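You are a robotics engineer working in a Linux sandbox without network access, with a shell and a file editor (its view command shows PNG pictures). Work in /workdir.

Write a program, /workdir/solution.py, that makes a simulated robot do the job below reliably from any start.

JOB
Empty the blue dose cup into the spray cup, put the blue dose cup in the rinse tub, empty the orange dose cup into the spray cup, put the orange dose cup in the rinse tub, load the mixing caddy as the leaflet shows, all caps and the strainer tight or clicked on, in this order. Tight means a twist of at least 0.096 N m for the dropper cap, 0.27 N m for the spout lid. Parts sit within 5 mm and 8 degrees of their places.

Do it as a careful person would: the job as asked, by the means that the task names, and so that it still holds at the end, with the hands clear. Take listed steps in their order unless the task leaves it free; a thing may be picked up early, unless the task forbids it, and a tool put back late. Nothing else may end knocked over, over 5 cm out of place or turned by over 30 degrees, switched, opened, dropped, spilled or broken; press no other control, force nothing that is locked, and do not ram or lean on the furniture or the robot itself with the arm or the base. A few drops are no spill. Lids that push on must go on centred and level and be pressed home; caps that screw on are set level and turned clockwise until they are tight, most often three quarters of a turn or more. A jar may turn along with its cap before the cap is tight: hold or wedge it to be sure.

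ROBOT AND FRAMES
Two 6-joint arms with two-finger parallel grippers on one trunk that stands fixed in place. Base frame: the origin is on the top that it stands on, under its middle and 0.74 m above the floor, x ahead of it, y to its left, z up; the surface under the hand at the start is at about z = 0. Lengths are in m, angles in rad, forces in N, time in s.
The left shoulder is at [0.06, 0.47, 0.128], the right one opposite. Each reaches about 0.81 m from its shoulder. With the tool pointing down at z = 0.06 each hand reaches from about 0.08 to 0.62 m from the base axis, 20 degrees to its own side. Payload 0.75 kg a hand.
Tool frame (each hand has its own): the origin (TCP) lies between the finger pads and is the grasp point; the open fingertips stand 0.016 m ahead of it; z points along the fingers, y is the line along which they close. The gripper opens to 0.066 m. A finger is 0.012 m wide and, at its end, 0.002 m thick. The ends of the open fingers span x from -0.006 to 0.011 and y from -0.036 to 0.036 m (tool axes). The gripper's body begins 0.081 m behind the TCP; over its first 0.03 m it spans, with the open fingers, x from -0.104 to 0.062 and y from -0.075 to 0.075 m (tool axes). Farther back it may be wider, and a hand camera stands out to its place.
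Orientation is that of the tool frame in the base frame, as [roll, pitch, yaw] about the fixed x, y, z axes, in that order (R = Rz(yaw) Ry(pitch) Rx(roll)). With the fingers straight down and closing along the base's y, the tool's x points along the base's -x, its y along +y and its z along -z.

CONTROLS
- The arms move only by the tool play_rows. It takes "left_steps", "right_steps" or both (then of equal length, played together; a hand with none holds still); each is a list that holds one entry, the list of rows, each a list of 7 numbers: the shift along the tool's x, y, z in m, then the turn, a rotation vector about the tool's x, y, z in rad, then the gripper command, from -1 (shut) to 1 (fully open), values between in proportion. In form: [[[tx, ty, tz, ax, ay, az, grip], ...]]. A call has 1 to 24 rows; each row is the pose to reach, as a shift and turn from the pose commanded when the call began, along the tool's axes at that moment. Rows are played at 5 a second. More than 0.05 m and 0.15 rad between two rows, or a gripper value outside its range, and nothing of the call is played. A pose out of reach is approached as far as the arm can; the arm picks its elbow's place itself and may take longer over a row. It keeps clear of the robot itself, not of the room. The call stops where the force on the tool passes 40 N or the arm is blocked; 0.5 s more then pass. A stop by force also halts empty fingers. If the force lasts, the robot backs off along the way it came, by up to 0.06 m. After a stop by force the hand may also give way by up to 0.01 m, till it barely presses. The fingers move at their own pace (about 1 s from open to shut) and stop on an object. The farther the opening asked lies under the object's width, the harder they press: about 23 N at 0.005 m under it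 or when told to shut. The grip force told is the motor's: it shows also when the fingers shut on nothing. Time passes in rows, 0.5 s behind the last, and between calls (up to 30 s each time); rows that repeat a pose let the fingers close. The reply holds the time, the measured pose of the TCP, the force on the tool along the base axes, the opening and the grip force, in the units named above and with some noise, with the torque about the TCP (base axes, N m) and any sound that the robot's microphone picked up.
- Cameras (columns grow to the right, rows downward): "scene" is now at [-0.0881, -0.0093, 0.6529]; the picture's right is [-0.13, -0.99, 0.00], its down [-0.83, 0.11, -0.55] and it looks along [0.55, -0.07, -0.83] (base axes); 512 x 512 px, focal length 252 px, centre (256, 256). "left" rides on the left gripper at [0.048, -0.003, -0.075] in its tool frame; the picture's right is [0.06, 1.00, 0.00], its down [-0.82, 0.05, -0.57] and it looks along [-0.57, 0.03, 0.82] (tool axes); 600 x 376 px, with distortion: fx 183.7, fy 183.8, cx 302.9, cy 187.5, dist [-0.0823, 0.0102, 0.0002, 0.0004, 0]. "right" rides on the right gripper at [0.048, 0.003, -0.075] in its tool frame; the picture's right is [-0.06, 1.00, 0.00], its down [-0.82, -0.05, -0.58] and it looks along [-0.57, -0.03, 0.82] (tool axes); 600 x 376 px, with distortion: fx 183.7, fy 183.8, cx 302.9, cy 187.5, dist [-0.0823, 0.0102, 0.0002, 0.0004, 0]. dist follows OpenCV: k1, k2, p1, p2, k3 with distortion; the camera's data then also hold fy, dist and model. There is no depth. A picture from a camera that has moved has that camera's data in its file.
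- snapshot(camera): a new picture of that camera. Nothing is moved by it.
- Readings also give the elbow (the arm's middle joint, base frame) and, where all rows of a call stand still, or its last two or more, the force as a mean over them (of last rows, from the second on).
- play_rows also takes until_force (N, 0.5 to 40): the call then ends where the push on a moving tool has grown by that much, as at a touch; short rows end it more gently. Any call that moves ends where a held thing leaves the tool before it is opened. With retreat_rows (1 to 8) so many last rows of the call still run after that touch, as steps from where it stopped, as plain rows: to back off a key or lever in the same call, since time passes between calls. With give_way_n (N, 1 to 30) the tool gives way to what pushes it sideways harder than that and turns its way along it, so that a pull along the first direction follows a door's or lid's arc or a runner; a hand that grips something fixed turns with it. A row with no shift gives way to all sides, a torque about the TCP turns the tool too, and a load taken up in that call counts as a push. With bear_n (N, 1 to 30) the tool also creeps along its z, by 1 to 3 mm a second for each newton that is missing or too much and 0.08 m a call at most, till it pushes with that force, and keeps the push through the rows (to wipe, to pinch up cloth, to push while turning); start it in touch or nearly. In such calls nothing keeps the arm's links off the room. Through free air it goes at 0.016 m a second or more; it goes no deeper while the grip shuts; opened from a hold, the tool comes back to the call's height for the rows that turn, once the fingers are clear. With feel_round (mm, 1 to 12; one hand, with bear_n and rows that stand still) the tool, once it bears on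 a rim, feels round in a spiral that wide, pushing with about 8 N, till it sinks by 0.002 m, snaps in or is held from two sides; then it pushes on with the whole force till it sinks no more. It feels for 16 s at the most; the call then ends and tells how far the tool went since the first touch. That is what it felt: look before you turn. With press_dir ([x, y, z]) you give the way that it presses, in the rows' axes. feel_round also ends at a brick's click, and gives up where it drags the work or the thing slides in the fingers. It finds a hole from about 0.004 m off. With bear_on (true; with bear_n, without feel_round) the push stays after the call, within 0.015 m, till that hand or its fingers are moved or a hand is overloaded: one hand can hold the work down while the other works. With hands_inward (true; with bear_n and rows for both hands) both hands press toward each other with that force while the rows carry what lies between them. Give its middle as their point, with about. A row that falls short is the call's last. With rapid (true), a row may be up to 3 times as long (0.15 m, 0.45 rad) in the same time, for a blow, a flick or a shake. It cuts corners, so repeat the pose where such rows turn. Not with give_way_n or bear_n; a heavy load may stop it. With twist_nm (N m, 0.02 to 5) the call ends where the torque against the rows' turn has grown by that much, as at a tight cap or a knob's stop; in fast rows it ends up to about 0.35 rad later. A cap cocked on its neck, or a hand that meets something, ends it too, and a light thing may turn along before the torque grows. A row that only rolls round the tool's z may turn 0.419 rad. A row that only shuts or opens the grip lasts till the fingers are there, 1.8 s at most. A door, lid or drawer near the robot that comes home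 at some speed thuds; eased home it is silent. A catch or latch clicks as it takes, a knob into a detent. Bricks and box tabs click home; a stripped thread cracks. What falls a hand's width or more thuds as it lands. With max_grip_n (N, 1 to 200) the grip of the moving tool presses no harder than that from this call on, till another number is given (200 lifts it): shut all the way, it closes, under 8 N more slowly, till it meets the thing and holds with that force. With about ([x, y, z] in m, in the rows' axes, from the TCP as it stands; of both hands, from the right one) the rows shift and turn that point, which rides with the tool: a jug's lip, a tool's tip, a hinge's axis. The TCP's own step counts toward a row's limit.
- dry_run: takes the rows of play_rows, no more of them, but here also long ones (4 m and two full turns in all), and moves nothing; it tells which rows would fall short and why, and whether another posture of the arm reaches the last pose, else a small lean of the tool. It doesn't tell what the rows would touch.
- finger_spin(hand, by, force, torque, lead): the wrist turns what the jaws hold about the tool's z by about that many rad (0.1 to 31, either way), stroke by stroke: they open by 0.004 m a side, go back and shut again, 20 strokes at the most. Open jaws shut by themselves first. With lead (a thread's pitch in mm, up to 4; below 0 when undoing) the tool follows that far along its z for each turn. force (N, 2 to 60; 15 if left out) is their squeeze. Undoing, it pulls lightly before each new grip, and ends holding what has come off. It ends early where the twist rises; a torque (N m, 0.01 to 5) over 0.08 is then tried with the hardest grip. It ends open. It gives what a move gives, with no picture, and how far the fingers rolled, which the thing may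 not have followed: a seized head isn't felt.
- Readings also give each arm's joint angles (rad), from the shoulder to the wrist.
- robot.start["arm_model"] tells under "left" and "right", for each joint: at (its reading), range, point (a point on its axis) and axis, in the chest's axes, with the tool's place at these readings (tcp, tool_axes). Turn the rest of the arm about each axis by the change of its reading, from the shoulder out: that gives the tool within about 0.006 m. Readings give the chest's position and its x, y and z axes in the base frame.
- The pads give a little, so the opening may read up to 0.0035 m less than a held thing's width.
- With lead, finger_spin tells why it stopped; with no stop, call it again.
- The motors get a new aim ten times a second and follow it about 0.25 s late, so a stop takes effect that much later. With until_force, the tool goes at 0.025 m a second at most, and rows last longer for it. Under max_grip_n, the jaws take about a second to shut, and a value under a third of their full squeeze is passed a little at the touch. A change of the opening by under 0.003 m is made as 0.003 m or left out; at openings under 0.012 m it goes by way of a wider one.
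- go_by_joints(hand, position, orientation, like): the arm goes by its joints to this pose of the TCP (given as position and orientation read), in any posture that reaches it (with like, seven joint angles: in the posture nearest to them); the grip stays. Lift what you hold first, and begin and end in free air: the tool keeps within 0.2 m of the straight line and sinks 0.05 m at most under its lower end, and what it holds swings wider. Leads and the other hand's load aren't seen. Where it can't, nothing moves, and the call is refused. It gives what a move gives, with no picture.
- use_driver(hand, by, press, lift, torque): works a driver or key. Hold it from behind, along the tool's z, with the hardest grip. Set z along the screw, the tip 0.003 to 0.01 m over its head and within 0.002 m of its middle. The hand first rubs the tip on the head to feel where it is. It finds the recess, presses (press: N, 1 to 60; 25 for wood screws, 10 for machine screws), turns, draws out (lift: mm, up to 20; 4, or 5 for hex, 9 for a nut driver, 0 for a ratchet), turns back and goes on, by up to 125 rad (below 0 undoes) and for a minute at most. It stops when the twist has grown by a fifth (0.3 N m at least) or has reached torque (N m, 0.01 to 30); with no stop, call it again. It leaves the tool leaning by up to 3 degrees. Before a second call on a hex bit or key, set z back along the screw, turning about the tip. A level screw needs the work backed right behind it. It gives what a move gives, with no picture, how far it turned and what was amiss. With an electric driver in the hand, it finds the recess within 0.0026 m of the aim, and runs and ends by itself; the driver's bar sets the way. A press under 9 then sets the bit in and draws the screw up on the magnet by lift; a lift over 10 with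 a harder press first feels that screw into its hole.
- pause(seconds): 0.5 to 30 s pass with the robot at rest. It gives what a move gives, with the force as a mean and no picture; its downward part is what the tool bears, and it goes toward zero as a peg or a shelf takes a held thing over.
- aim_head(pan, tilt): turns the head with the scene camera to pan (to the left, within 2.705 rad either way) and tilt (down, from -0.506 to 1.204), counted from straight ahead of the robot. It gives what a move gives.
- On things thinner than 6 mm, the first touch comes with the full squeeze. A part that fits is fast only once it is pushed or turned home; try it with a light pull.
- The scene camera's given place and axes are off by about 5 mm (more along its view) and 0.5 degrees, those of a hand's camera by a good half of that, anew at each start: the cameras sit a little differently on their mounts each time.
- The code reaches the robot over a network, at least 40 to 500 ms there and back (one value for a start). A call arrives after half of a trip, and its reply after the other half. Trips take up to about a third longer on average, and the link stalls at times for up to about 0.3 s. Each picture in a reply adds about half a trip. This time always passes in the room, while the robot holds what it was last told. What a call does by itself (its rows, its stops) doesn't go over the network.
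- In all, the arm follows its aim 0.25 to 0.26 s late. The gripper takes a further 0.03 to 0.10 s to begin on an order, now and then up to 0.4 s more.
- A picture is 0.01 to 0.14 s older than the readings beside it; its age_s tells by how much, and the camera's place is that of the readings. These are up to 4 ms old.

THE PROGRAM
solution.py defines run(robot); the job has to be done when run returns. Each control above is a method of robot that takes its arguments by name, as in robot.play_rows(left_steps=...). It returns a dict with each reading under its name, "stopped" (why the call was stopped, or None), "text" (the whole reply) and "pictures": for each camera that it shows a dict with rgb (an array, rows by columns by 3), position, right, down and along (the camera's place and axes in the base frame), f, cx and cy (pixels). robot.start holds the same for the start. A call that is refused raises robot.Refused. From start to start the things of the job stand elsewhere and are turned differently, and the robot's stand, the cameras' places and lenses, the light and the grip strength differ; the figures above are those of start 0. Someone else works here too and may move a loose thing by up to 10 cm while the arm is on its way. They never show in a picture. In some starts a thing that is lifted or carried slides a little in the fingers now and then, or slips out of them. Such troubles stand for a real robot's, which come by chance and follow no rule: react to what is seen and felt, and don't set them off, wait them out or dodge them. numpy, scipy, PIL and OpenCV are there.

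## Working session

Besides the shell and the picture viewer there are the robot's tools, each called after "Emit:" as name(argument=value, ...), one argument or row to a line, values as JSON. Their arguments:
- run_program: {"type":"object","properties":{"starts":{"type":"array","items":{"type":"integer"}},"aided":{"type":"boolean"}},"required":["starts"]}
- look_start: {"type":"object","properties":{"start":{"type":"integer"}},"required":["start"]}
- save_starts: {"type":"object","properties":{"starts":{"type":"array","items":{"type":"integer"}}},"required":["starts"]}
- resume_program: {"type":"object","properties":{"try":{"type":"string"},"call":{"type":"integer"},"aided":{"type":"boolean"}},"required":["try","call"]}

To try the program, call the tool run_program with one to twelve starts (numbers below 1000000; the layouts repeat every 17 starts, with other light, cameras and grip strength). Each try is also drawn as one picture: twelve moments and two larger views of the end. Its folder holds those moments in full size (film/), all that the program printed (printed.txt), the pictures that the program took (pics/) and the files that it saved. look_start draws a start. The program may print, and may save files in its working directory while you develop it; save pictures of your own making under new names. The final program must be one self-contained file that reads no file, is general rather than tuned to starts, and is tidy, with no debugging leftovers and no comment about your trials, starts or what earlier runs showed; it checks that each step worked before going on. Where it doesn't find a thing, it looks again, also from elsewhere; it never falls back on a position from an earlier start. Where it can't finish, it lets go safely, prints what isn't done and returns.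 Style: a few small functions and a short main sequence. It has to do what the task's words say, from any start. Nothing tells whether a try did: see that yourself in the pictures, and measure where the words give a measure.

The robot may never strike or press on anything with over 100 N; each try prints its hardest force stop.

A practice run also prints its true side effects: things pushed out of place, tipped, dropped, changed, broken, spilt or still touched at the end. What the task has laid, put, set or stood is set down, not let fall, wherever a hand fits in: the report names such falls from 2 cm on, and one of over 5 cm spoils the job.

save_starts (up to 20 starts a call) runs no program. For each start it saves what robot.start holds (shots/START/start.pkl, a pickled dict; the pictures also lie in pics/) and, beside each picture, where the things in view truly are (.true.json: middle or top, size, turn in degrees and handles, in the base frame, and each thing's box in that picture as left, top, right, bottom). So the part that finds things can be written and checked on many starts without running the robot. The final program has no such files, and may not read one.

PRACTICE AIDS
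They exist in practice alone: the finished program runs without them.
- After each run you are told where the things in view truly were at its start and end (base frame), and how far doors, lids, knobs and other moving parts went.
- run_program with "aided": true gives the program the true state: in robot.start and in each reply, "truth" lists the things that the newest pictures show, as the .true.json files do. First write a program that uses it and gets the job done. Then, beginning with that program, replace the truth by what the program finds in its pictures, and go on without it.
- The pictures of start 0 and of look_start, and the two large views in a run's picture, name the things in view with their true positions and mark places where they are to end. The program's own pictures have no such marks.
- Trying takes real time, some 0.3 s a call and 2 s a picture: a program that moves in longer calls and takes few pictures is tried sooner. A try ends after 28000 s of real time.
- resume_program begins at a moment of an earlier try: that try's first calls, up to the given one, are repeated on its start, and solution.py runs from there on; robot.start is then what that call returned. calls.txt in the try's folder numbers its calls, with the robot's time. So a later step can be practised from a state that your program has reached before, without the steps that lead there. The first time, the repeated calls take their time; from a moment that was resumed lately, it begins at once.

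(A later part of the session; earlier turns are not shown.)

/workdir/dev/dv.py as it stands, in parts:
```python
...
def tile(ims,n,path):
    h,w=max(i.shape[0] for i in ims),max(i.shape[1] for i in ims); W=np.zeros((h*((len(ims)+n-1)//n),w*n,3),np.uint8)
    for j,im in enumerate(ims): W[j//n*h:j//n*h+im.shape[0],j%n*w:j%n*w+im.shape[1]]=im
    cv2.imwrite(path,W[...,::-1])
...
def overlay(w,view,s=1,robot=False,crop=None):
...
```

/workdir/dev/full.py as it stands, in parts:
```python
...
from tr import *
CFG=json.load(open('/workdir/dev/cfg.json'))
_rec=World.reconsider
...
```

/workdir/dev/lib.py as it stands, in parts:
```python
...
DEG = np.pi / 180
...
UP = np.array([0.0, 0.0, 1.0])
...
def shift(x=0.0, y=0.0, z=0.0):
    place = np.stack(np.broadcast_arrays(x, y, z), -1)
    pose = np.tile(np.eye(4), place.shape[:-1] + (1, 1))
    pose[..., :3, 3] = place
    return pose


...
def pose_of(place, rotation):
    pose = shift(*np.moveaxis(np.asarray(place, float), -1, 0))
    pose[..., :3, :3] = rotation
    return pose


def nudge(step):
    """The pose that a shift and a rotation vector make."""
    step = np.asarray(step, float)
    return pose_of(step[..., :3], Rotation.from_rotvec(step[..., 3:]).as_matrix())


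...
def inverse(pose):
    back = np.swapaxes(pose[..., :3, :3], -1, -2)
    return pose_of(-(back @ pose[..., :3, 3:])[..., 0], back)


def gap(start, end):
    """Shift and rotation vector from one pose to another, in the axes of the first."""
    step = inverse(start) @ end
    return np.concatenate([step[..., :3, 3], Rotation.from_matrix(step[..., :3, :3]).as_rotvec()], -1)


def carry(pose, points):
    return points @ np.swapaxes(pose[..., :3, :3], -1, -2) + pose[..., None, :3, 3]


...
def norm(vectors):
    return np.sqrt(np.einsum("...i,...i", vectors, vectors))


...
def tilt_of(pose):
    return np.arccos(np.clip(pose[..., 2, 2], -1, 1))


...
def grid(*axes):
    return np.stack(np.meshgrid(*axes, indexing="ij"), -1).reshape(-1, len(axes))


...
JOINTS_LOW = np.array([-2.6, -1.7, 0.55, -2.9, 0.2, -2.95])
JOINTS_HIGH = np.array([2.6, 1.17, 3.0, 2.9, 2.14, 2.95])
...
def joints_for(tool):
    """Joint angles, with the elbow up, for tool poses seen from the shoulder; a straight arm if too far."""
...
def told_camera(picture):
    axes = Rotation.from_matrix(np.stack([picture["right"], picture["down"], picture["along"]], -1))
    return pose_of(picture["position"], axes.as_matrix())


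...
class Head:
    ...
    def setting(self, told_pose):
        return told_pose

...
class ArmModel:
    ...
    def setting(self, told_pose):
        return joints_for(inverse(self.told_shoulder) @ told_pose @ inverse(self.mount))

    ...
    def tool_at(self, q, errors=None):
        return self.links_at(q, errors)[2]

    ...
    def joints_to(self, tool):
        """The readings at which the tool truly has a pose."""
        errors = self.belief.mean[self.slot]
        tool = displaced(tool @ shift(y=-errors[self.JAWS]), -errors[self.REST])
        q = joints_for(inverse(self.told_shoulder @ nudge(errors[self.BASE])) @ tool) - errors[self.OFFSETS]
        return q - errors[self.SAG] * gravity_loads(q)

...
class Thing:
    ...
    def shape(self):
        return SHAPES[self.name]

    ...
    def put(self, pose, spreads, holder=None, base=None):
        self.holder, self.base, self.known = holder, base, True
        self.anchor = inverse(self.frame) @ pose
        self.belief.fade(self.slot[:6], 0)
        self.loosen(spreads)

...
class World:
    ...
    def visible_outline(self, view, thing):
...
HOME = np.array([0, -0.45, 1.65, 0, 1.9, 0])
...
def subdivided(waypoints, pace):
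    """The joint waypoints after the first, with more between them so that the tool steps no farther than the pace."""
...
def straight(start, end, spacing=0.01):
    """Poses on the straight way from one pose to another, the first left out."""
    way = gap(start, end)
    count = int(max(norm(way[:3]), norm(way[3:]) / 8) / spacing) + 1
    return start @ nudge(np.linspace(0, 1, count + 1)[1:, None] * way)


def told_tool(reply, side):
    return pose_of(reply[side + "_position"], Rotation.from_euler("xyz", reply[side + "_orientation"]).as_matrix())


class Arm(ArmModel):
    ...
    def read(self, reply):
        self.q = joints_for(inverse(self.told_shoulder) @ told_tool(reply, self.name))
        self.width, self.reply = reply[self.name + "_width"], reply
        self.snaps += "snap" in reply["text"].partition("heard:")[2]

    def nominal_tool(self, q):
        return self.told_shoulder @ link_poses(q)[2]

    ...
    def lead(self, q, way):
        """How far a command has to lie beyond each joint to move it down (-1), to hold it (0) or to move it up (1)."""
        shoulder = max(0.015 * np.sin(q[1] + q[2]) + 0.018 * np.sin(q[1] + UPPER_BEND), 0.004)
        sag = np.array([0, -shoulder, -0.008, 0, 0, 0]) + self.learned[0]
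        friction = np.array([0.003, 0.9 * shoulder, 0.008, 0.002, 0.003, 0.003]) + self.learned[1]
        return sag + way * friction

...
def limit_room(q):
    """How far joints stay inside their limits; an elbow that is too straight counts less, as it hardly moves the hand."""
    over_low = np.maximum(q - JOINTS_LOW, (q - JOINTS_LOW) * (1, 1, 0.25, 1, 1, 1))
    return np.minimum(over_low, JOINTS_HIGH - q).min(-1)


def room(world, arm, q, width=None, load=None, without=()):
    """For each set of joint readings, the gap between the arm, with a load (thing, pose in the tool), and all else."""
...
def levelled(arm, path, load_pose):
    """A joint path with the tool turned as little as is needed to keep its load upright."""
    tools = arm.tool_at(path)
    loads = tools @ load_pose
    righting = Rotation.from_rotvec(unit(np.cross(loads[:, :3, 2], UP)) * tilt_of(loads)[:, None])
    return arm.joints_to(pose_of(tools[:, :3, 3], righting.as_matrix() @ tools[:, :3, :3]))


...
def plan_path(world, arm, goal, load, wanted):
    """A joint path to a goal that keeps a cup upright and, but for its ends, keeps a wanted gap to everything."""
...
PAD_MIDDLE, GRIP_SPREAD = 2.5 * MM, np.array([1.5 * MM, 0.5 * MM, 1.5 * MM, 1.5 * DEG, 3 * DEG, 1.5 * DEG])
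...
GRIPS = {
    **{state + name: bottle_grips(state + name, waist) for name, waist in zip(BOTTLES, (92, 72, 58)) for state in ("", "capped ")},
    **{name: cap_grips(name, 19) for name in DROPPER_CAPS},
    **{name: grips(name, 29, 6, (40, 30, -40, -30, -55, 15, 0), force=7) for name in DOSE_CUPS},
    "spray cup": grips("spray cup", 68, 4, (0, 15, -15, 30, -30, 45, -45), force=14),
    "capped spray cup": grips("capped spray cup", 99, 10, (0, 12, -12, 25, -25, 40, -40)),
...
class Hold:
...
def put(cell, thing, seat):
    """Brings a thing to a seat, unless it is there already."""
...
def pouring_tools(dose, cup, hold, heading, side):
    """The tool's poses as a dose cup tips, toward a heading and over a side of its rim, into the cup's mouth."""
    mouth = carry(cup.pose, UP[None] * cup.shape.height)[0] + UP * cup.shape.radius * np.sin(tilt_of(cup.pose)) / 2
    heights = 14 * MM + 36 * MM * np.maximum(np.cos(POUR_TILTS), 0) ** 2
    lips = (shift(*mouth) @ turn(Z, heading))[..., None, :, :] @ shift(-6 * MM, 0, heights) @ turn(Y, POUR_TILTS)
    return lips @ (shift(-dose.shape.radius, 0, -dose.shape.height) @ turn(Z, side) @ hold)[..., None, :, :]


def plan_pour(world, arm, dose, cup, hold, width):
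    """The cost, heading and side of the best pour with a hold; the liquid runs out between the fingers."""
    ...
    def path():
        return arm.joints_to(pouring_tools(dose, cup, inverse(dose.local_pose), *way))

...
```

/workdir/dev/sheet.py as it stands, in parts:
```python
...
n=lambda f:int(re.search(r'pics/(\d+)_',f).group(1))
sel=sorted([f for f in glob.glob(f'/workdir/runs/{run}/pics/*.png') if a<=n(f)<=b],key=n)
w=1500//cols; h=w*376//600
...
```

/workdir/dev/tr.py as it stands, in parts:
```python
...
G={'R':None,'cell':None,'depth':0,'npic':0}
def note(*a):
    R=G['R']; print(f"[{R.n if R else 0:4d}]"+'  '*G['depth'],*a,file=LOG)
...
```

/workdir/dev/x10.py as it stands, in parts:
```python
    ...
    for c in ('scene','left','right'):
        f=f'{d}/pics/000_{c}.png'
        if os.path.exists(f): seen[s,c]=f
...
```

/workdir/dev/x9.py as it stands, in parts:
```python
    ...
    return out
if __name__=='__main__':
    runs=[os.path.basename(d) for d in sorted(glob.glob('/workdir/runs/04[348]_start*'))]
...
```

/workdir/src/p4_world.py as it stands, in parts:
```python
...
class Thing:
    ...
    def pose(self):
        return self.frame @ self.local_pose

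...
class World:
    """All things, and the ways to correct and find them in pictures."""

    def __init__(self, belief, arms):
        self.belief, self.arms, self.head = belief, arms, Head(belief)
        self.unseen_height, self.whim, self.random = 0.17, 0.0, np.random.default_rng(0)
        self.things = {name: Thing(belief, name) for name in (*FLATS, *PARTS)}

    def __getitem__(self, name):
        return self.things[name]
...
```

```bash
cd /workdir/dev; sed -n 330,508p ../src/p4_world.py; cat > pr.py <<'E'
# picture-only replay of an untraced run: pr.py RUN [steps]
import os,sys,glob
run=sys.argv[1]; out=f'/workdir/view/pr_{run}'; os.makedirs(out,exist_ok=True); os.chdir(out)
if os.path.exists('out.txt'): os.remove('out.txt')
sys.path.insert(0,'/workdir/dev')
import full
from full import *
class End(BaseException): pass
class Fake:
    class Refused(Exception): pass
    def __init__(s,run):
        d=f'/workdir/runs/{run}'; s.files=sorted((f for f in glob.glob(d+'/pics/*.png') if not os.path.basename(f).startswith('000_')),key=lambda f:int(os.path.basename(f).split('_')[0]))
        s.start=pickle.load(open(sys.argv[2],'rb'))[0][2]
        s.start['pictures']={c:s.load(f'{d}/pics/000_{c}.png') for c in('scene','left','right')}
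        s.pose={h:told_tool(s.start,h) for h in('left','right')}; s.width={h:.066 for h in s.pose}; s.i=0
    def load(s,f):
        p=json.load(open(f[:-3]+'json')); p['rgb']=cv2.imread(f)[...,::-1].copy(); return p
    def reply(s):
        r=dict(s.start); r.pop('pictures'); r.pop('truth',None); r['text']=''; r['stopped']=None
        for a in G['cell'].arms:
            h=a.name; q=joints_for(inverse(a.told_shoulder)@s.pose[h]); T=a.nominal_tool(q-a.lead(q,0))
            r[h+'_position']=T[:3,3].tolist(); r[h+'_orientation']=Rotation.from_matrix(T[:3,:3]).as_euler('xyz').tolist(); r[h+'_width']=s.width[h]
        return r
    def go_by_joints(s,hand,position,orientation,like):
        s.pose[hand]=pose_of(position,Rotation.from_euler('xyz',orientation).as_matrix()); return s.reply()
    def play_rows(s,**k):
        for h in s.pose:
            if h+'_steps' in k:
                row=np.array(k[h+'_steps'][0][-1]); s.pose[h]=s.pose[h]@nudge(row[:6]); w=(row[6]+1)*.033; s.width[h]=w if w>.001 else .0315
        return s.reply()
    def dry_run(s,**k): return s.reply()
    def pause(s,**k): return s.reply()
    def snapshot(s,camera):
        if s.i>=len(s.files): raise End('over')
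        f=s.files[s.i]; s.i+=1
        if camera not in os.path.basename(f): raise End(f'diverged {f} vs {camera}')
        note('PIC',os.path.basename(f)); r=s.reply(); r['pictures']={camera:s.load(f)}; return r
try: full.run(Fake(run))
except End as e: print(e)
E
export OMP_NUM_THREADS=1; echo '{"until": 2, "keep_views": 1}' > cfg.json; time python3 pr.py 055_start153 /workdir/runs/056_start153/log.pkl
```

```text
        belief.restore(kept)
        view.refresh()
        return share

    def unsettle(self, thing):
        """Adds as much doubt as a thing can have shifted; a cap moves mostly with its jar."""
        thing.refill(0)
        if thing.holder:
            thing.loosen(SLIDE_SPREAD)
        elif not thing.base:
            thing.loosen(self.resting_spread(thing, 4 * MM))
        elif thing.rides:
            thing.loosen(spread(0.3 * MM, 2 * MM, 0.7 * DEG, 0))
            self.unsettle(thing.base)
        else:
            thing.loosen(spread(3 * MM, 2 * MM, 3 * DEG, 0))

    def floor_under(self, points, without=()):
        """Height of what a thing would stand on at these places."""
        floor = np.zeros(points.shape[:-1])
        for flat in self.known(FLOOR_HEIGHTS):
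            if flat not in without:
                local = carry(inverse(flat.pose), points)[..., :2]
                floor = np.maximum(floor, FLOOR_HEIGHTS[flat.name] * (np.abs(local) < flat.shape.corners[0, 2, :2]).all(-1))
        return floor

    def resting(self, thing, spots, lying):
        """Poses of a thing that stands or lies with its middle over spots, given as x, y and heading."""
        poses = shift(spots[:, 0], spots[:, 1]) @ turn(Z, spots[:, 2])
        if thing.name in FLATS:
            return poses
        poses = poses @ turn(Y, lying * thing.shape.lying_tilt) @ shift(*-thing.shape.middle)
        poses[:, 2, 3] += self.floor_under(spots) + (thing.shape.lying_height if lying else thing.shape.height / 2)
        return poses

    def rate(self, thing, poses, views):
        """How well the pictures that should show it agree with a thing at each pose."""
        shape, others = thing.shape, self.bodies([thing])
        middles = carry(poses, UP[None] * shape.height if thing.name in FLATS else shape.opaque.middle[None])[:, 0]
        total, weights = np.zeros(len(poses)), np.zeros(len(poses))
        for view in views:
            seen = np.nonzero(view.project(middles)[1])[0]
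            if thing.name not in FLATS:
                seen = seen[~hidden(view.eye, middles[seen], view.robot_bodies + others, 0)]
            if len(seen):
                weight = np.clip(view.focal[0] * shape.reach / norm(middles[seen] - view.eye) / 12, 0, 1)
                total[seen] += weight * resemblance(view, shape, poses[seen])
                weights[seen] += weight
        return total / (weights + 0.05 * len(views))

    def likely_spots(self, thing, views, low, high, lying):
        """Places between two corners where the pictures show one of the thing's colours and nothing else stands."""
        shape = thing.shape.opaque
        step = np.clip(shape.reach / 5, 3 * MM, 7 * MM)
        spots = grid(np.arange(low[0], high[0], step), np.arange(low[1], high[1], step), [0])
        middles = carry(self.resting(thing, spots, lying), shape.middle[None])[:, 0]
        hits, looks, colours = np.zeros((2, len(spots))), np.zeros(len(spots)), np.unique(shape.colours)[:, None]
        for view in views:
            shades, inside = view.shades_at(middles)
            hits += [colour_table()[shades, colours].max(0), colour_table(True)[shades, colours].max(0)] * inside[None]
            looks += inside
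        chosen = (hits[0] > 0.25 * looks) | (hits[1] > 0.55 * looks) & (self.floor_under(spots) == 0)
        if thing.name not in FLATS:
            chosen[chosen] = clearance(middles[chosen], self.bodies([thing])) > 0.6 * min(shape.radius, shape.height / 2)
        return spots[chosen]

    def search(self, thing, views, low=TABLE_LOW, high=TABLE_HIGH, ruled_out=()):
        """For each way to rest, the pose between two corners that resembles the pictures most, with its rating; the best first."""
        random, finds = np.random.default_rng(0), []
        for lying, headings in WAYS_TO_REST.get(thing.name, STANDING_OR_LYING):
            spots = self.likely_spots(thing, views, low, high, lying)
            for place in ruled_out:
                spots = spots[norm(spots[:, :2] - place[:2]) > 0.035]
            spots = (spots[:, None] + np.outer(headings, UP)).reshape(-1, 3)
            if not len(spots):
                continue
            spots = spots[random.permutation(len(spots))[:20000]]
            for scatter in (1, 0.6, 0.3, 0):
                poses = self.resting(thing, spots, lying)
                ratings = self.rate(thing, poses, views)
                leaders = spots[np.argsort(-ratings)[:int(3 + 27 * scatter)]]
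                jitter = scatter * random.normal(size=(20, len(leaders), 3)) * (3 * MM, 3 * MM, 3 * MM / thing.shape.reach)
                spots = np.concatenate([leaders, (leaders + jitter).reshape(-1, 3)])
            finds.append((poses[ratings.argmax()], ratings.max() - 0.04 * lying))
        return sorted((find for find in finds if find[1] > (0.2 if ruled_out else 0.3)), key=lambda find: -find[1])

    def locate(self, things, views, low=TABLE_LOW, high=TABLE_HIGH):
        """Finds things anew; the large ones take their places first, as a part of them may look like a small one."""
        for thing in sorted(things, key=lambda thing: -thing.shape.height):
            for pose, _ in self.search(thing, views, low, high)[:1]:
                self.adopt(thing, pose, views)

    def reconsider(self, thing, views, place, reach, ruled_out=()):
        """Of a thing's believed pose, the seat that it was last brought to and resting poses near by, takes the one that fits best."""
        low, high = np.clip([place[:2] - reach, place[:2] + reach], TABLE_LOW, TABLE_HIGH)
        before, finds = thing.saved(), self.search(thing, views, low, high, ruled_out)
        choices = ([(thing.goal.pose, thing.goal.base)] if thing.goal else []) + [(pose, None) for pose, _ in finds]
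        for pose, _ in finds:
            if tilt_of(pose) == 0 and self.at_edge(thing, pose):
                leans = shift(z=thing.shape.height / 2 + 4 * MM) @ turn(Z, np.arange(6) * 60 * DEG) @ turn(Y, 25 * DEG)
                choices += [(leaning, None) for leaning in pose @ leans @ shift(*-thing.shape.middle)]
        best, kept = thing.known and self.agreement(thing, views) + 0.04, before
        for pose, base in choices:
            if best > 0.85:
                break
            self.adopt(thing, pose, views, base)
            agreement = self.agreement(thing, views, unseen=0)
            if agreement > max(best, 0.6 if base else 0):
                best, kept = agreement, thing.saved()
            thing.restore(before)
        thing.restore(kept)

    def adopt(self, thing, pose, views, base=None):
        """Takes a pose for a thing and fits it to the nearest pictures."""
        thing.put(pose, np.zeros(6), base=base)
        self.unsettle(thing)
        for view in nearest_views(thing, views):
            self.correct(view, [thing], keep_robot=True)

    def agreement(self, thing, views, unseen=FOUND_SHARE):
        """The share of a thing's outline that the nearest pictures show."""
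        before, shares = self.belief.saved(), []
        for view in nearest_views(thing, views):
            thing.loosen(spread(MM, MM, 0, 0))
            shares += self.correct(view, [thing], keep_robot=True).values()
            self.belief.restore(before)
        return np.mean(shares) if shares else unseen

    def at_edge(self, thing, pose):
        """Whether a part could touch floors of different heights."""
        return thing.name not in FLATS and np.ptp(self.floor_under(
            carry(pose, thing.shape.middle[None]) + circle(16) * (4 * MM + (thing.shape.reach if lies(pose) else thing.shape.radius))))

    def resting_spread(self, thing, across):
        """The doubt about a resting pose: little in height and tilt, unless it may lean on an edge."""
        shape, lying = thing.shape, lies(thing.pose)
        if thing.name in FLATS:
            return spread(across, 0.05 * MM, 0.0005, across / shape.reach)
        if self.at_edge(thing, thing.pose):
            return spread(across, 3 * MM, min(6 * MM / shape.reach, 15 * DEG), across / shape.reach)
        return spread(across, (0.2 + 0.8 * lying) * MM, (0.2 + 2 * lying) * DEG, across / shape.reach)


def nearest_views(thing, views):
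    return sorted(views, key=lambda view: norm(view.eye - thing.middle))[:8][::-1]


@dataclass
class Sighting:
    """The edges found near one thing's outline in one picture."""
    rows: np.ndarray
    twists: np.ndarray
    floor: np.ndarray
    reach: np.ndarray
    offsets: np.ndarray
    sureness: np.ndarray

    def evidence(self, since_search, before_search, sharpness):
        """Information matrix and vector; edges far from the present fit count little."""
        scale = self.reach / 4
        misfit = sharpness * (self.offsets - self.rows @ (self.twists @ since_search)) / scale
        weighted = self.rows.T * self.sureness / (1 + misfit ** 2) / scale ** 2
        information = weighted @ self.rows
        soften = np.linalg.inv(np.eye(7) + information @ self.floor)
        pull = weighted @ self.offsets + information @ self.twists @ before_search
        return self.twists.T @ soften @ information @ self.twists, self.twists.T @ soften @ pull

    def found_share(self):
        return np.mean((np.abs(self.offsets) < 1) & (self.sureness > 0.08))


def clearance(points, bodies):
    """Distance from points to the nearest of the bodies, up to 4 cm."""
    flat = points.reshape(-1, 3)
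    distance = np.full(len(flat), 0.04)
    for shape, pose in bodies:
        near = np.nonzero(norm(flat - (pose[:3, :3] @ shape.middle + pose[:3, 3])) < shape.reach + 0.04)[0]
        distance[near] = np.minimum(distance[near], shape.distance(carry(inverse(pose), flat[near])))
    return distance.reshape(points.shape[:-1])Traceback (most recent call last):
  File "/workdir/dev/pr.py", line 38, in <module>
    try: full.run(Fake(run))
                  ~~~~^^^^^
  File "/workdir/dev/pr.py", line 14, in __init__
    s.start['pictures']={c:s.load(f'{d}/pics/000_{c}.png') for c in('scene','left','right')}
                           ~~~~~~^^^^^^^^^^^^^^^^^^^^^^^^^
  File "/workdir/dev/pr.py", line 17, in load
    p=json.load(open(f[:-3]+'json')); p['rgb']=cv2.imread(f)[...,::-1].copy(); return p
                ~~~~^^^^^^^^^^^^^^^
FileNotFoundError: [Errno 2] No such file or directory: '/workdir/runs/<function guarded.<locals>.run at 0x7fc35c04a480>/pics/000_scene.json'

real	0m0.671s
user	0m0.475s
sys	0m0.078s
```

```bash
cd /workdir/dev; sed -i 's/^try: full.run(Fake(run))/try: full.run(Fake(sys.argv[1]))/' pr.py; export OMP_NUM_THREADS=1; time python3 pr.py 055_start153 /workdir/runs/056_start153/log.pkl; grep -v "settle\|PIC" /workdir/view/pr_055_start153/out.txt | sed -E 's/dtool \[[^]]*\]//; s/  +/ /g' | cut -c1-220 | head -150
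```

```text
real 65 cpu 64 calls 101
diverged /workdir/runs/055_start153/pics/122_right.png vs left
[ 0] survey 
[ 5] tour vague_looks=3
[ 7] look left caddy:97(2.5,0.0) cup_boa:93(4.2,0.4) bot_boa:70(1.1,0.1) rin_tub:99(3.6,0.7)
[ 9] look left cup_boa:93(2.5,0.4) rin_tub:66(4.5,0.5)
[ 12] look left 
[ 14] look left caddy:96(2.2,0.2) cup_boa:82(2.4,0.2) bot_boa:87(1.9,0.3)
[ 17] look left bot_boa:91(1.1,0.2)
[ 19] look left bot_boa:86(1.0,0.1)
[ 21] look left 
[ 24] look left 
[ 27] look right caddy:95(1.4,0.2) bot_boa:87(2.1,0.2)
[ 29] look right 
[ 32] look right 
[ 34] look right 
[ 37] look right caddy:78(1.4,0.1) cup_boa:76(1.1,0.1) bot_boa:100(1.6,0.1)
[ 39] look right 
[ 41] look right 
[ 43] look right 
[ 45] find paint
[ 45] inspect paint
[ 47] look right 
[ 49] look right cup_boa:85(1.4,0.2) rin_tub:80(1.9,0.2) spo_lid:66(1.7,0.1)
[ 49] -> 0.9067
[ 49] INSPECTED paint 0.91 agree 0.91 rate 0.60 
[ 49] find orange cap
[ 49] inspect orange cap
[ 51] look right 
[ 53] look right 
[ 53] -> 0.8931
[ 53] INSPECTED orange cap 0.89 agree 0.89 rate 0.95 
[ 53] find_open_end orange cap
[ 55] look right ora_cap:89
[ 55] hollowness -0.02
[ 55] find gloss
[ 55] inspect gloss
[ 57] look right 
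[ 59] look right 
[ 59] -> 0.852
[ 59] INSPECTED gloss 0.85 agree 0.85 rate 0.50 
[ 59] find reducer
[ 59] inspect reducer
[ 61] look right 
[ 63] look right 
[ 63] -> 0.8911
[ 63] INSPECTED reducer 0.89 agree 0.89 rate 0.42 
[ 63] find blue cap
[ 63] inspect blue cap
[ 65] look right 
[ 68] look right 
[ 68] -> 0.8391
[ 68] INSPECTED blue cap 0.84 agree 0.84 rate 0.95 
[ 68] find_open_end blue cap
[ 70] look right blu_cap:87
[ 70] hollowness -0.09
[ 70] find black cap
[ 70] inspect black cap
[ 72] look right spr_cup:82(2.4,5.7) spo_lid:46
[ 74] look right 
[ 74] -> 0.6969
[ 74] INSPECTED black cap 0.70 agree 0.70 rate 0.71 
[ 78] look right spr_cup:80(1.4,0.4)
[ 80] look right 
[ 83] look right 
[ 85] look right 
[ 85] reconsidered black cap [ 0.482 -0.13 -0. ] 0 -> [ 0.482 -0.13 -0. ] 0
[ 85] inspect black cap
[ 87] look right 
[ 89] look right 
[ 89] -> 0.7201
[ 89] INSPECTED black cap 0.72 agree 0.72 rate 0.64 
[ 89] find_open_end black cap
[ 91] look right spo_lid:26 bla_cap:81 strai:0
[ 91] hollowness 0.05
[ 91] find strainer
[ 92] inspect strainer
[ 94] look right bot_boa:36 rin_tub:23 blu_cap:33
[ 98] look right rin_tub:5 blu_dos:22
[ 98] reconsidered strainer [ 0.239 -0.043 0.006] 82 -> [ 0.237 -0.043 0.006] 80
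[ 98] -> 0.8318
[ 98] INSPECTED strainer 0.83 agree 0.83 rate 0.82 
[ 98] find spray cup
[ 98] inspect spray cup
real	1m5.299s
user	1m2.866s
sys	0m0.934s
```

```bash
cd /workdir/dev; sed -i 's/^class End(BaseException): pass/class End(BaseException): pass\nif len(sys.argv)>3: exec(sys.argv[3])/' pr.py; export OMP_NUM_THREADS=1; time python3 pr.py 055_start153 /workdir/runs/056_start153/log.pkl "lib.SURE_SHARE=0.735"; grep -v "settle" /workdir/view/pr_055_start153/out.txt | sed -E 's/dtool \[[^]]*\]//; s/  +/ /g' | cut -c1-220 | awk '/PIC/{p=$NF; next} {print $0 (p?" <" p ">":""); p=""}' | sed -n '62,260p'
```

```text
real 129 cpu 124 calls 189
diverged /workdir/runs/055_start153/pics/225_right.png vs scene
[ 80] look right  <102_right.png>
[ 83] look right  <106_right.png>
[ 85] look right  <108_right.png>
[ 85] reconsidered black cap [ 0.482 -0.13 -0. ] 0 -> [ 0.482 -0.13 -0. ] 0
[ 85] inspect black cap
[ 87] look right  <110_right.png>
[ 89] look right  <113_right.png>
[ 89] -> 0.7201
[ 89] INSPECTED black cap 0.72 agree 0.72 rate 0.64 
[ 89] reconsidered black cap [ 0.482 -0.13 -0. ] 0 -> [ 0.375 -0.177 0.032] 0
[ 89] inspect black cap
[ 91] look right bla_cap:44 <115_right.png>
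[ 93] look right cup_boa:22 bot_boa:28 bla_cap:56(1.4,0.0) <118_right.png>
[ 93] -> 0.5468
[ 93] INSPECTED black cap 0.55 agree 0.55 rate 0.46 
[ 93] reconsidered black cap [ 0.374 -0.176 0.032] 0 -> [ 0.373 -0.105 0.032] 0
[ 93] inspect black cap
[ 96] look right rin_tub:5 blu_dos:14 bla_cap:41 <120_right.png>
[ 98] look right rin_tub:0 blu_dos:0 bla_cap:41 <122_right.png>
[ 98] reconsidered black cap [ 0.373 -0.106 0.032] 0 -> [ 0.368 -0.117 0.045] 91
[ 98] -> 0.5652
[ 98] INSPECTED black cap 0.57 agree 0.57 rate 0.60 
[ 100] tour  <125_scene.png>
[ 102] look left blu_dos:95(1.5,0.1) <127_left.png>
[ 105] look left ora_dos:87(1.1,0.1) <130_left.png>
[ 108] look left  <134_left.png>
[ 111] look left paint:28 <137_left.png>
[ 113] look left  <140_left.png>
[ 115] look left  <142_left.png>
[ 118] look left  <145_left.png>
[ 120] look left  <148_left.png>
[ 123] look right  <151_right.png>
[ 125] look right  <153_right.png>
[ 128] look right  <157_right.png>
[ 130] look right  <159_right.png>
[ 132] look right  <161_right.png>
[ 135] look right  <165_right.png>
[ 138] look right  <168_right.png>
[ 140] look right  <170_right.png>
[ 141] reconsidered black cap [ 0.482 -0.13 -0. ] 0 -> [ 0.366 -0.017 0.032] 0
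[ 141] inspect black cap
[ 143] look right bla_cap:49 dus_cap:0 <174_right.png>
[ 145] look right bla_cap:45 <176_right.png>
[ 145] reconsidered black cap [ 0.366 -0.017 0.032] 0 -> [ 0.387 -0.025 0.032] 0
[ 145] -> 0.5
[ 145] INSPECTED black cap 0.50 agree 0.50 rate 0.47 
[ 145] reconsidered black cap [ 0.387 -0.025 0.032] 0 -> [ 0.29 -0.096 0.032] 0
[ 145] inspect black cap
[ 147] look right bla_cap:36 <179_right.png>
[ 149] look right bla_cap:46 <181_right.png>
[ 149] reconsidered black cap [ 0.29 -0.096 0.032] 0 -> [ 0.314 -0.103 0.032] 0
[ 149] -> 0.4789
[ 149] INSPECTED black cap 0.48 agree 0.48 rate 0.40 
[ 149] reconsidered black cap [ 0.314 -0.103 0.032] 0 -> [ 0.276 -0.184 0.033] 14
[ 149] inspect black cap
[ 151] look right gloss:47 paint:38 <183_right.png>
[ 153] look right caddy:26 bot_boa:43 <185_right.png>
[ 153] reconsidered black cap [ 0.276 -0.184 0.033] 14 -> [ 0.267 -0.219 0.015] 92
[ 153] -> 0.5238
[ 153] INSPECTED black cap 0.52 agree 0.52 rate 0.00 
[ 153] find_open_end black cap
[ 156] look right bla_cap:65 <188_right.png>
[ 156] hollowness -0.11
[ 156] find strainer
[ 156] inspect strainer
[ 158] look right  <190_right.png>
[ 160] look right  <192_right.png>
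[ 160] -> 0.8541
[ 160] INSPECTED strainer 0.85 agree 0.85 rate 0.93 
[ 160] find spray cup
[ 160] inspect spray cup
[ 163] look left  <195_left.png>
[ 165] look left  <198_left.png>
[ 165] reconsidered spray cup [0.482 0.057 0.006] 11 -> [0.481 0.056 0.005] 11
[ 165] -> 0.8812
[ 165] INSPECTED spray cup 0.88 agree 0.88 rate 0.74 
[ 165] find blue dose cup
[ 165] inspect blue dose cup
[ 167] look left  <200_left.png>
[ 169] look left spo_lid:78(1.2,0.2) <202_left.png>
[ 169] -> 0.8174
[ 169] INSPECTED blue dose cup 0.82 agree 0.82 rate 0.79 
[ 169] find dust cap
[ 169] inspect dust cap
[ 171] look left  <204_left.png>
[ 173] look left bla_cap:0 <206_left.png>
[ 173] reconsidered dust cap [0.572 0.189 0. ] 0 -> [0.571 0.189 0. ] 0
[ 173] -> 0.903
[ 173] INSPECTED dust cap 0.90 agree 0.90 rate 0.95 
[ 173] find_open_end dust cap
[ 175] look left bla_cap:0 dus_cap:80 <208_left.png>
[ 175] hollowness 0.01
[ 175] find spout lid
[ 175] inspect spout lid
[ 177] look left  <211_left.png>
[ 179] look left  <213_left.png>
[ 179] -> 0.9028
[ 179] INSPECTED spout lid 0.90 agree 0.90 rate 0.51 
[ 179] find orange dose cup
[ 179] inspect orange dose cup
[ 181] look left  <215_left.png>
[ 183] look left  <217_left.png>
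[ 183] -> 0.8139
[ 183] INSPECTED orange dose cup 0.81 agree 0.81 rate 0.83 
[ 183] FOUND caddy:[ 0.342 -0.093 0.016],0 cup_boa:[0.342 0.158 0.004],0 bot_boa:[ 0.342 -0.333 0.004],0 rin_tub:[0.326 0.361 0.011],0 leafl:[ 0.652 -0.093 0.133],0 reduc:[ 0.465 -0.331 0.082],0 gloss:[ 0.339 -0.371 0.06
[ 183] GAPS 
[ 183] CHECKPOINT 0 call 183
[ 183] STEP 0 empty the blue dose cup real 125
[ 183] find black cap
[ 184] inspect black cap
[ 186] look right  <220_right.png>
[ 188] look right  <223_right.png>
[ 188] -> 0.7128
[ 188] INSPECTED black cap 0.71 agree 0.71 rate 0.74 
real	2m9.343s
user	2m2.126s
sys	0m1.495s
```

```bash
cd /workdir/dev; python3 - <<'E'
s=open('pr.py').read()
s=s.replace("note('PIC',os.path.basename(f));","note('PIC',os.path.basename(f)); G.get('hook',int)(int(os.path.basename(f).split('_')[0]));")
open('pr.py','w').write(s)
E
export OMP_NUM_THREADS=1; time python3 pr.py 055_start153 /workdir/runs/056_start153/log.pkl "G['hook']=lambda n: setattr(lib,'SURE_SHARE',0.735 if n<217 else 0.70 if n<226 else .72)"; grep FOUND /workdir/view/pr_055_start153/out.txt; grep -v "settle" /workdir/view/pr_055_start153/out.txt | sed -E 's/dtool \[[^]]*\]//; s/  +/ /g' | cut -c1-220 | awk '/PIC/{p=$NF; next} {print $0 (p?" <" p ">":""); p=""}' | sed -n '/STEP 0/,$p' | head -120; grep -h "leaflet" /workdir/shots/0/pics/*.true.json | head -3 | cut -c1-300
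```

```text
real 155 cpu 147 calls 216
diverged /workdir/runs/055_start153/pics/243_left.png vs scene
[ 183] FOUND caddy:[ 0.342 -0.093  0.016],0 cup_boa:[0.342 0.158 0.004],0 bot_boa:[ 0.342 -0.333  0.004],0 rin_tub:[0.326 0.361 0.011],0 leafl:[ 0.652 -0.093  0.133],0 reduc:[ 0.465 -0.331  0.082],0 gloss:[ 0.339 -0.371  0.067],0 paint:[ 0.272 -0.483  0.049],0 spr_cup:[0.486 0.051 0.045],11 blu_dos:[0.36  0.083 0.03 ],1 ora_dos:[0.574 0.295 0.022],0 spo_lid:[0.199 0.212 0.022],12 ora_cap:[ 0.516 -0.426  0.009],0 blu_cap:[ 0.251 -0.288  0.017],0 bla_cap:[ 0.481 -0.13   0.01 ],0 dus_cap:[0.572 0.19  0.014],0 strai:[ 0.239 -0.032  0.008],82
[ 183] STEP 0 empty the blue dose cup real 142
[ 183] find black cap
[ 184] inspect black cap
[ 186] look right  <220_right.png>
[ 188] look right  <223_right.png>
[ 188] -> 0.7128
[ 188] INSPECTED black cap 0.71 agree 0.71 rate 0.74 
[ 188] find_open_end black cap
[ 190] look right bla_cap:76 <225_right.png>
[ 190] hollowness 0.00
[ 191] make_room spray cup function
[ 191] pick blue dose cup hold(left,grip(w33,l40),1)
[ 191] approach blue dose cup hold(left,grip(w33,l40),1)
[ 194] look left rin_tub:18 spr_cup:28 blu_dos:77 <228_left.png>
[ 204] look left rin_tub:24 spr_cup:17 blu_dos:80 <230_left.png>
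[ 204] TROUBLE the left arm cannot reach there
[ 204] recover keep_load=1
[ 207] fingers left (0.06075) -> 0.06074545454545455 0.0 moved [0. 0. 0.]
[ 209] find rinse tub
[ 209] inspect rinse tub
[ 211] look left rin_tub:29 spr_cup:27 blu_dos:4 <239_left.png>
[ 214] look left cup_boa:36 rin_tub:2 spr_cup:63(15.8,4.5) blu_dos:0 <241_left.png>
[ 214] -> 0.1528
[ 214] INSPECTED rinse tub 0.15 agree 0.15 rate 0.00 
real	2m35.778s
user	2m25.964s
sys	0m1.492s
```

```bash
cd /workdir/dev; cat > d153.py <<'E'
from dv import *
import glob
cell,n=pickle.load(open('/workdir/view/pr_055_start153/ck_0.pkl','rb'))
w=cell.world; L,Rr=cell.arms; L.partner,Rr.partner=Rr,L
class F:
    def snapshot(s,camera):
        f=glob.glob(f'/workdir/runs/055_start153/pics/{s.n:03d}_*.png')[0]; p=json.load(open(f[:-3]+'json')); p['rgb']=cv2.imread(f)[...,::-1].copy(); return {'pictures':{camera:p}}
cell.robot=R=F(); dose,cup=w['blue dose cup'],w['spray cup']; Rr.q=HOME.copy()
ims=[]
def look(n,arm,*focus):
    R.n=n; arm.q=arm.setting(told_camera(R.snapshot('x')['pictures']['x'])); before=cup.middle; sh=cell.look(arm,*focus)
    print(n,{t.name:round(float(x),2) for t,x in sh.items()},cup.middle,round(tilt_of(cup.pose)/DEG,1),round(tilt_of(dose.pose)/DEG,1)); ims.append(overlay(w,cell.view,1.25))
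if __name__=='__main__':
    L.width=.047
    look(228,L,dose); look(230,L,dose)
    R.n=239; L.q=L.setting(told_camera(R.snapshot('x')['pictures']['x'])); L.width=.0315
    dose.put(shift(z=.02)@dose.pose,GRIP_SPREAD*2,L); L.grip=GRIPS[dose.name][0]
    look(239,L,dose); look(241,L,dose,cup); look(243,L,dose,cup)
    L.robot=Rr.robot=None; cell.robot=None; cell.view=None; pickle.dump(cell,open('/tmp/c243.pkl','wb'))
    tile(ims[1:],2,'/workdir/view/d153.png')
E
python3 d153.py
```

```text
228 {'caddy': 0.99, 'cup board': 1.0, 'spray cup': 0.81, 'blue dose cup': 0.77, 'spout lid': 0.8, 'black cap': 0.69} [0.4858 0.0506 0.0454] 11.2 0.5
230 {'caddy': 0.99, 'cup board': 0.97, 'spray cup': 0.89, 'blue dose cup': 0.8, 'spout lid': 0.84, 'black cap': 0.69} [0.4858 0.0505 0.0454] 11.2 0.5
239 {'caddy': 1.0, 'cup board': 0.96, 'spray cup': 0.94, 'blue dose cup': 1.0, 'spout lid': 0.85, 'black cap': 0.68, 'strainer': 0.97} [0.4858 0.0505 0.0454] 11.2 0.9
241 {'caddy': 1.0, 'cup board': 0.9, 'blue dose cup': 0.98, 'spout lid': 0.87, 'black cap': 0.91, 'dust cap': 0.95, 'strainer': 0.74} [0.4858 0.0505 0.0454] 11.2 0.3
243 {'caddy': 0.85, 'cup board': 0.99, 'spray cup': 0.93, 'blue dose cup': 0.77, 'orange dose cup': 0.96, 'dust cap': 0.95} [0.4881 0.0527 0.046 ] 11.2 39.1
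```

View /workdir/view/d153.png

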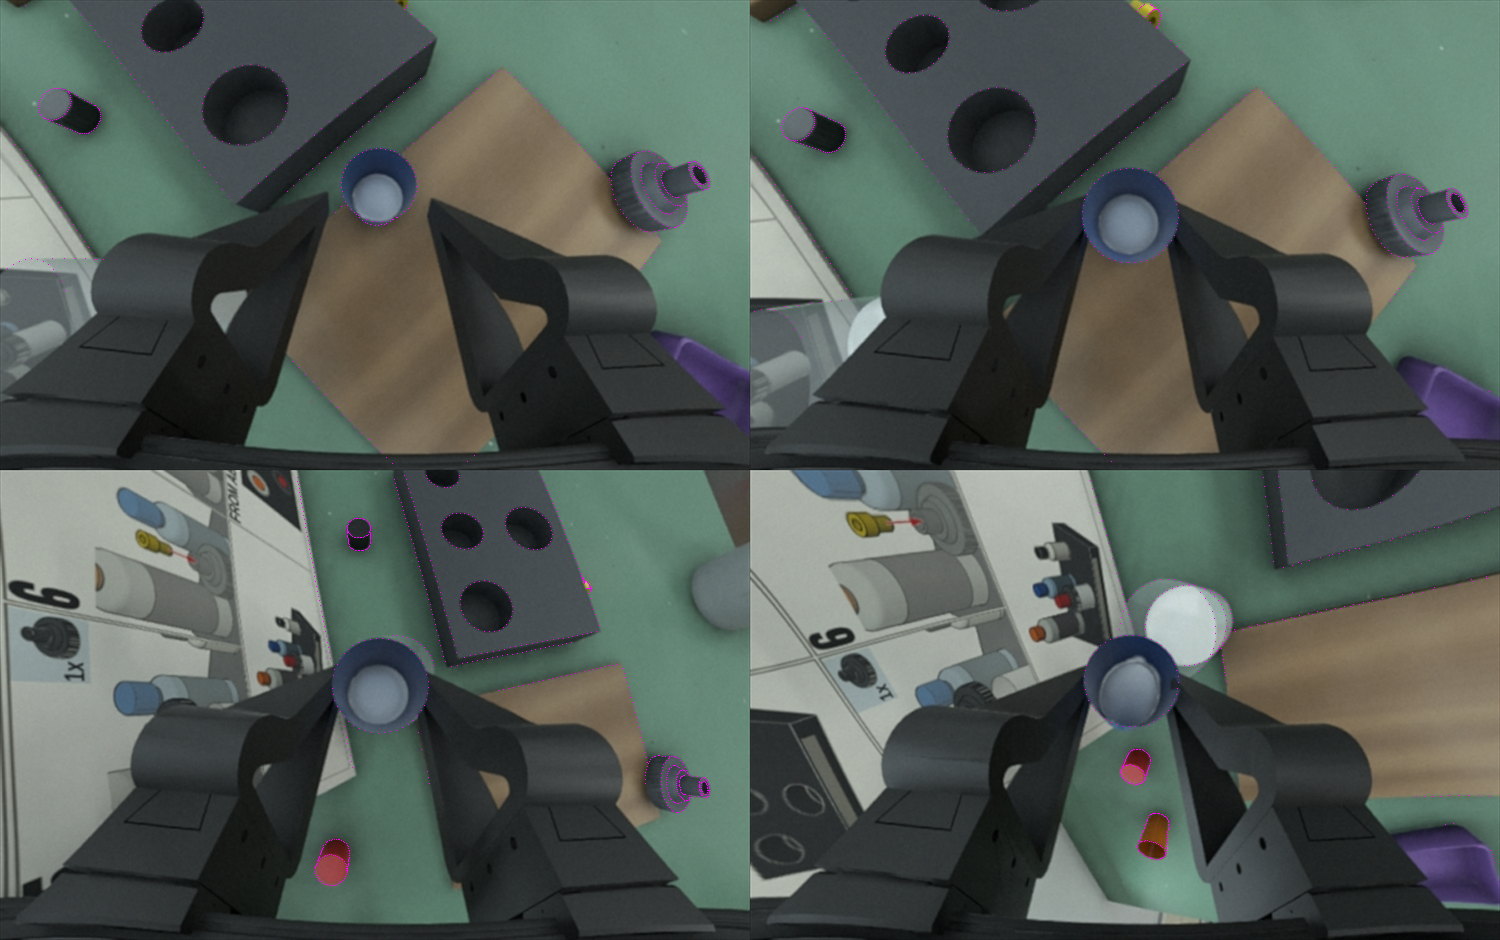

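```bash
cd /workdir/dev; cat > d153b.py <<'E'
from d153 import *
cell=pickle.load(open('/tmp/c243.pkl','rb')); w=cell.world; L,Rr=cell.arms; L.partner,Rr.partner=Rr,L; dose,cup=w['blue dose cup'],w['spray cup']
print('q',L.q,'limit',limit_room(L.q)); print(JOINTS_LOW,JOINTS_HIGH)
load=(dose,dose.local_pose); print('room',room(w,L,L.q,load=load))
raised=L.joints_to(shift(z=.04)@L.tool)
for share in (.4,.7,1):
    g=raised*(share,1,1,1,1,1); print(share,limit_room(g),room(w,L,g,load=load),plan_path(w,L,g,load,.007) is not None)
    p=levelled(L,subdivided([L.q,g],.02),dose.local_pose); print('  first step',np.abs(p[0]-L.q).max(),limit_room(p).min())
c,*way=plan_pour(w,L,dose,cup,inverse(dose.local_pose),L.width); print(c,np.array(way)/DEG)
hold=inverse(dose.local_pose); closing=np.arctan2(hold[1,1],hold[0,1])
heading, side = grid(np.arange(0, 360, 15) * DEG, np.array([60, 90, 120, -60, -90, -120]) * DEG - closing).T
q=L.joints_to(pouring_tools(dose,cup,hold,heading,side)); k=norm(q[:,3]-L.q).argmin(); print(heading[k]/DEG,norm(q[k,3]-L.q)); print(q[k]); print(limit_room(q[k]))
print(limit_room(L.joints_to(straight(L.tool,L.tool_at(q[k,3]),.01))))
E
python3 d153b.py
```

```text
q [-0.7505  0.6904  0.9128 -0.0037  1.2048 -1.9465] limit 0.36284833595871224
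[-2.6  -1.7   0.55 -2.9   0.2  -2.95] [2.6  1.17 3.   2.9  2.14 2.95]
room 0.0022992249578237534
0.4 0.21608231116259125 0.02428636545927965 False
  first step 0.7349845628161117 0.22142146247814765
0.7 0.21608231116259125 0.031145517226694844 False
  first step 0.7338189777347268 0.22209695514039485
1 0.21608231116259125 0.035 False
  first step 0.7296047029721975 0.22293100484484452
1.7114591335942335 [ 225.     -195.2038]
225.0 0.06322612083982157
[[-0.5219  0.7963  0.8508 -0.7378  1.3421 -1.7161]
 [-0.579   0.7467  0.8566 -0.5167  1.295  -1.7684]
 [-0.647   0.7092  0.8749 -0.2857  1.2485 -1.8307]
 [-0.7226  0.6865  0.902  -0.0442  1.2083 -1.9087]
 [-0.8016  0.6814  0.9305  0.2054  1.1855 -2.0028]
 [-0.8795  0.696   0.9526  0.4559  1.1903 -2.1044]
 [-0.9515  0.7299  0.963   0.6969  1.2266 -2.1982]
 [-1.0141  0.78    0.9603  0.9215  1.2899 -2.2702]
 [-1.0645  0.8429  0.9483  1.1298  1.3686 -2.3162]
 [-1.101   0.9165  0.9327  1.327   1.4522 -2.3412]
 [-1.1226  0.9975  0.914   1.5178  1.5361 -2.3471]]
[0.3008 0.3066 0.3249 0.352  0.3805 0.4026 0.413  0.39   0.3271 0.2535 0.1725]
[0.358 0.352]
```

```bash
cd /workdir/dev; cat > d153c.py <<'E'
from d153 import *
import d153
L.width=.047
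look(228,L,dose); look(230,L,dose)
R.n=239; L.q=L.setting(told_camera(R.snapshot('x')['pictures']['x'])); L.width=.0315
dose.put(shift(z=.02)@dose.pose,GRIP_SPREAD*2,L); L.grip=GRIPS[dose.name][0]
look(239,L,dose)
def lip():
    mouth = carry(cup.pose, UP[None] * cup.shape.height)[0] + UP * cup.shape.radius * np.sin(tilt_of(cup.pose)) / 2
    hold=inverse(dose.local_pose); closing=np.arctan2(hold[1,1],hold[0,1])
    heading, side = grid(np.arange(0, 360, 15) * DEG, np.array([60, 90, 120, -60, -90, -120]) * DEG - closing).T
    T=pouring_tools(dose,cup,hold,heading,side)
    for i in (0,3):
        g=gap(T[:,i],L.tool); k=norm(g[:,3:]).argmin(); print('  step',i,heading[k]/DEG,(side[k]+closing)/DEG,'turn',norm(g[k,3:])/DEG,'tool - planned mm',(L.tool-T[k,i])[:3,3]*1000)
look(241,L,dose,cup); lip(); print('points',len(w.visible_outline(cell.view,cup)))
look(243,L,dose,cup); lip()
E
python3 d153c.py
```

```text
228 {'caddy': 0.99, 'cup board': 1.0, 'spray cup': 0.81, 'blue dose cup': 0.77, 'spout lid': 0.8, 'black cap': 0.69} [0.4858 0.0506 0.0454] 11.2 0.5
230 {'caddy': 0.99, 'cup board': 0.97, 'spray cup': 0.89, 'blue dose cup': 0.8, 'spout lid': 0.84, 'black cap': 0.69} [0.4858 0.0505 0.0454] 11.2 0.5
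239 {'caddy': 1.0, 'cup board': 0.96, 'spray cup': 0.94, 'blue dose cup': 1.0, 'spout lid': 0.85, 'black cap': 0.68, 'strainer': 0.97} [0.4858 0.0505 0.0454] 11.2 0.9
241 {'caddy': 1.0, 'cup board': 0.9, 'blue dose cup': 0.98, 'spout lid': 0.87, 'black cap': 0.91, 'dust cap': 0.95, 'strainer': 0.74} [0.4858 0.0505 0.0454] 11.2 0.3
  step 0 255.0 -90.0 turn 0.3102430204411576 tool - planned mm [ 9.1591 -5.5103 10.3464]
  step 3 285.0 -120.00000000000001 turn 37.318093086395116 tool - planned mm [22.1708 -8.4791  7.4531]
points 12
243 {'caddy': 0.85, 'cup board': 0.99, 'spray cup': 0.93, 'blue dose cup': 0.77, 'orange dose cup': 0.96, 'dust cap': 0.95} [0.4881 0.0527 0.046 ] 11.2 39.1
  step 0 105.0 59.99999999999999 turn 39.07385852897494 tool - planned mm [ 4.5894 35.1245 -3.0012]
  step 3 225.0 -59.99999999999998 turn 1.7939989797240716 tool - planned mm [-7.444  -5.8128 -6.3867]
```

```bash
cd /workdir/dev; python3 - <<'E'
s=open('pr.py').read()
s=s.replace("r=s.reply(); r['pictures']={camera:s.load(f)}; return r","""r=s.reply(); r['pictures']={camera:s.load(f)}
        for a in G['cell'].arms:
            if a.name==camera: q=a.setting(told_camera(r['pictures'][camera])); note('QGAP',(q-a.q).round(3)); a.q=q
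        return r""")
open('pr.py','w').write(s)
E
export OMP_NUM_THREADS=1; time python3 pr.py 055_start153 /workdir/runs/056_start153/log.pkl; grep -v "settle" /workdir/view/pr_055_start153/out.txt | sed -E 's/dtool \[[^]]*\]//; s/  +/ /g' | cut -c1-220 | awk '/PIC/{p=$NF; next} /QGAP/{q=$0; sub(/.*QGAP/,"",q); next} {print $0 (p?" <" p ">" q:""); p=""}' > /tmp/o.txt; grep INSPECTED /tmp/o.txt | cut -c1-60 | tr '\n' ';' ; sed -n '/STEP 0/,$p' /tmp/o.txt | head -100
```

```text
real 100 cpu 101 calls 209
diverged /workdir/runs/055_start153/pics/247_right.png vs left
[ 49] INSPECTED paint 0.88 agree 0.88 rate 0.60 ;[ 53] INSPECTED orange cap 0.93 agree 0.93 rate 0.95 ;[ 59] INSPECTED gloss 0.85 agree 0.85 rate 0.50 ;[ 63] INSPECTED reducer 0.87 agree 0.87 rate 0.42 ;[ 68] INSPECTED blue cap 0.84 agree 0.84 rate 0.95 ;[ 74] INSPECTED black cap 0.71 agree 0.71 rate 0.70 ;[ 89] INSPECTED black cap 0.72 agree 0.72 rate 0.64 ;[ 93] INSPECTED black cap 0.39 agree 0.39 rate 0.40 ;[ 97] INSPECTED black cap 0.54 agree 0.54 rate 0.57 ;[ 144] INSPECTED black cap 0.48 agree 0.48 rate 0.50 ;[ 148] INSPECTED black cap 0.51 agree 0.51 rate 0.40 ;[ 153] INSPECTED black cap 0.40 agree 0.40 rate 0.00 ;[ 160] INSPECTED strainer 0.84 agree 0.84 rate 0.93 ;[ 165] INSPECTED spray cup 0.91 agree 0.91 rate 0.74 ;[ 169] INSPECTED blue dose cup 0.80 agree 0.80 rate 0.79 ;[ 173] INSPECTED dust cap 0.91 agree 0.91 rate 0.95 ;[ 179] INSPECTED spout lid 0.88 agree 0.88 rate 0.51 ;[ 183] INSPECTED orange dose cup 0.83 agree 0.83 rate 0.83 ;[ 188] INSPECTED black cap 0.74 agree 0.74 rate 0.75 ;[ 183] STEP 0 empty the blue dose cup real 93
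[ 183] find black cap
[ 184] inspect black cap
[ 186] look right  <220_right.png> [-0.001 -0.003 0.002 -0.001 -0. -0.003]
[ 188] look right  <223_right.png> [ 0.001 0. 0.001 -0.002 -0.003 0.004]
[ 188] -> 0.7394
[ 188] INSPECTED black cap 0.74 agree 0.74 rate 0.75 
[ 188] find_open_end black cap
[ 190] look right bla_cap:75 <225_right.png> [0.003 0.003 0.002 0.006 0.005 0. ]
[ 190] hollowness -0.02
[ 191] make_room spray cup function
[ 191] pick blue dose cup hold(left,grip(w33,l40),1)
[ 191] approach blue dose cup hold(left,grip(w33,l40),1)
[ 193] look left blu_dos:79 <228_left.png> [ 0.004 -0.017 0.032 -0.01 -0.03 -0.016]
[ 195] look left blu_dos:90 <230_left.png> [ 0.003 -0.021 0.036 -0.01 -0.031 -0.014]
[ 197] fingers left (0,7) -> 0.0315 0.0 moved [ 0. -0. -0.]
[ 199] look left blu_dos:100 <239_left.png> [ 0.001 -0.02 0.04 -0.014 -0.043 -0.011]
[ 199] pour blue dose cup spray cup
[ 201] look left blu_dos:98 <241_left.png> [ 0.003 -0.008 0.03 -0.012 -0.012 0.011]
[ 203] look left spr_cup:92(0.4,4.8) blu_dos:77(2.1,1.6) <243_left.png> [ 0.001 -0.01 0.031 -0.011 -0.022 0.004]
real	1m40.398s
user	1m39.412s
sys	0m1.385s
```

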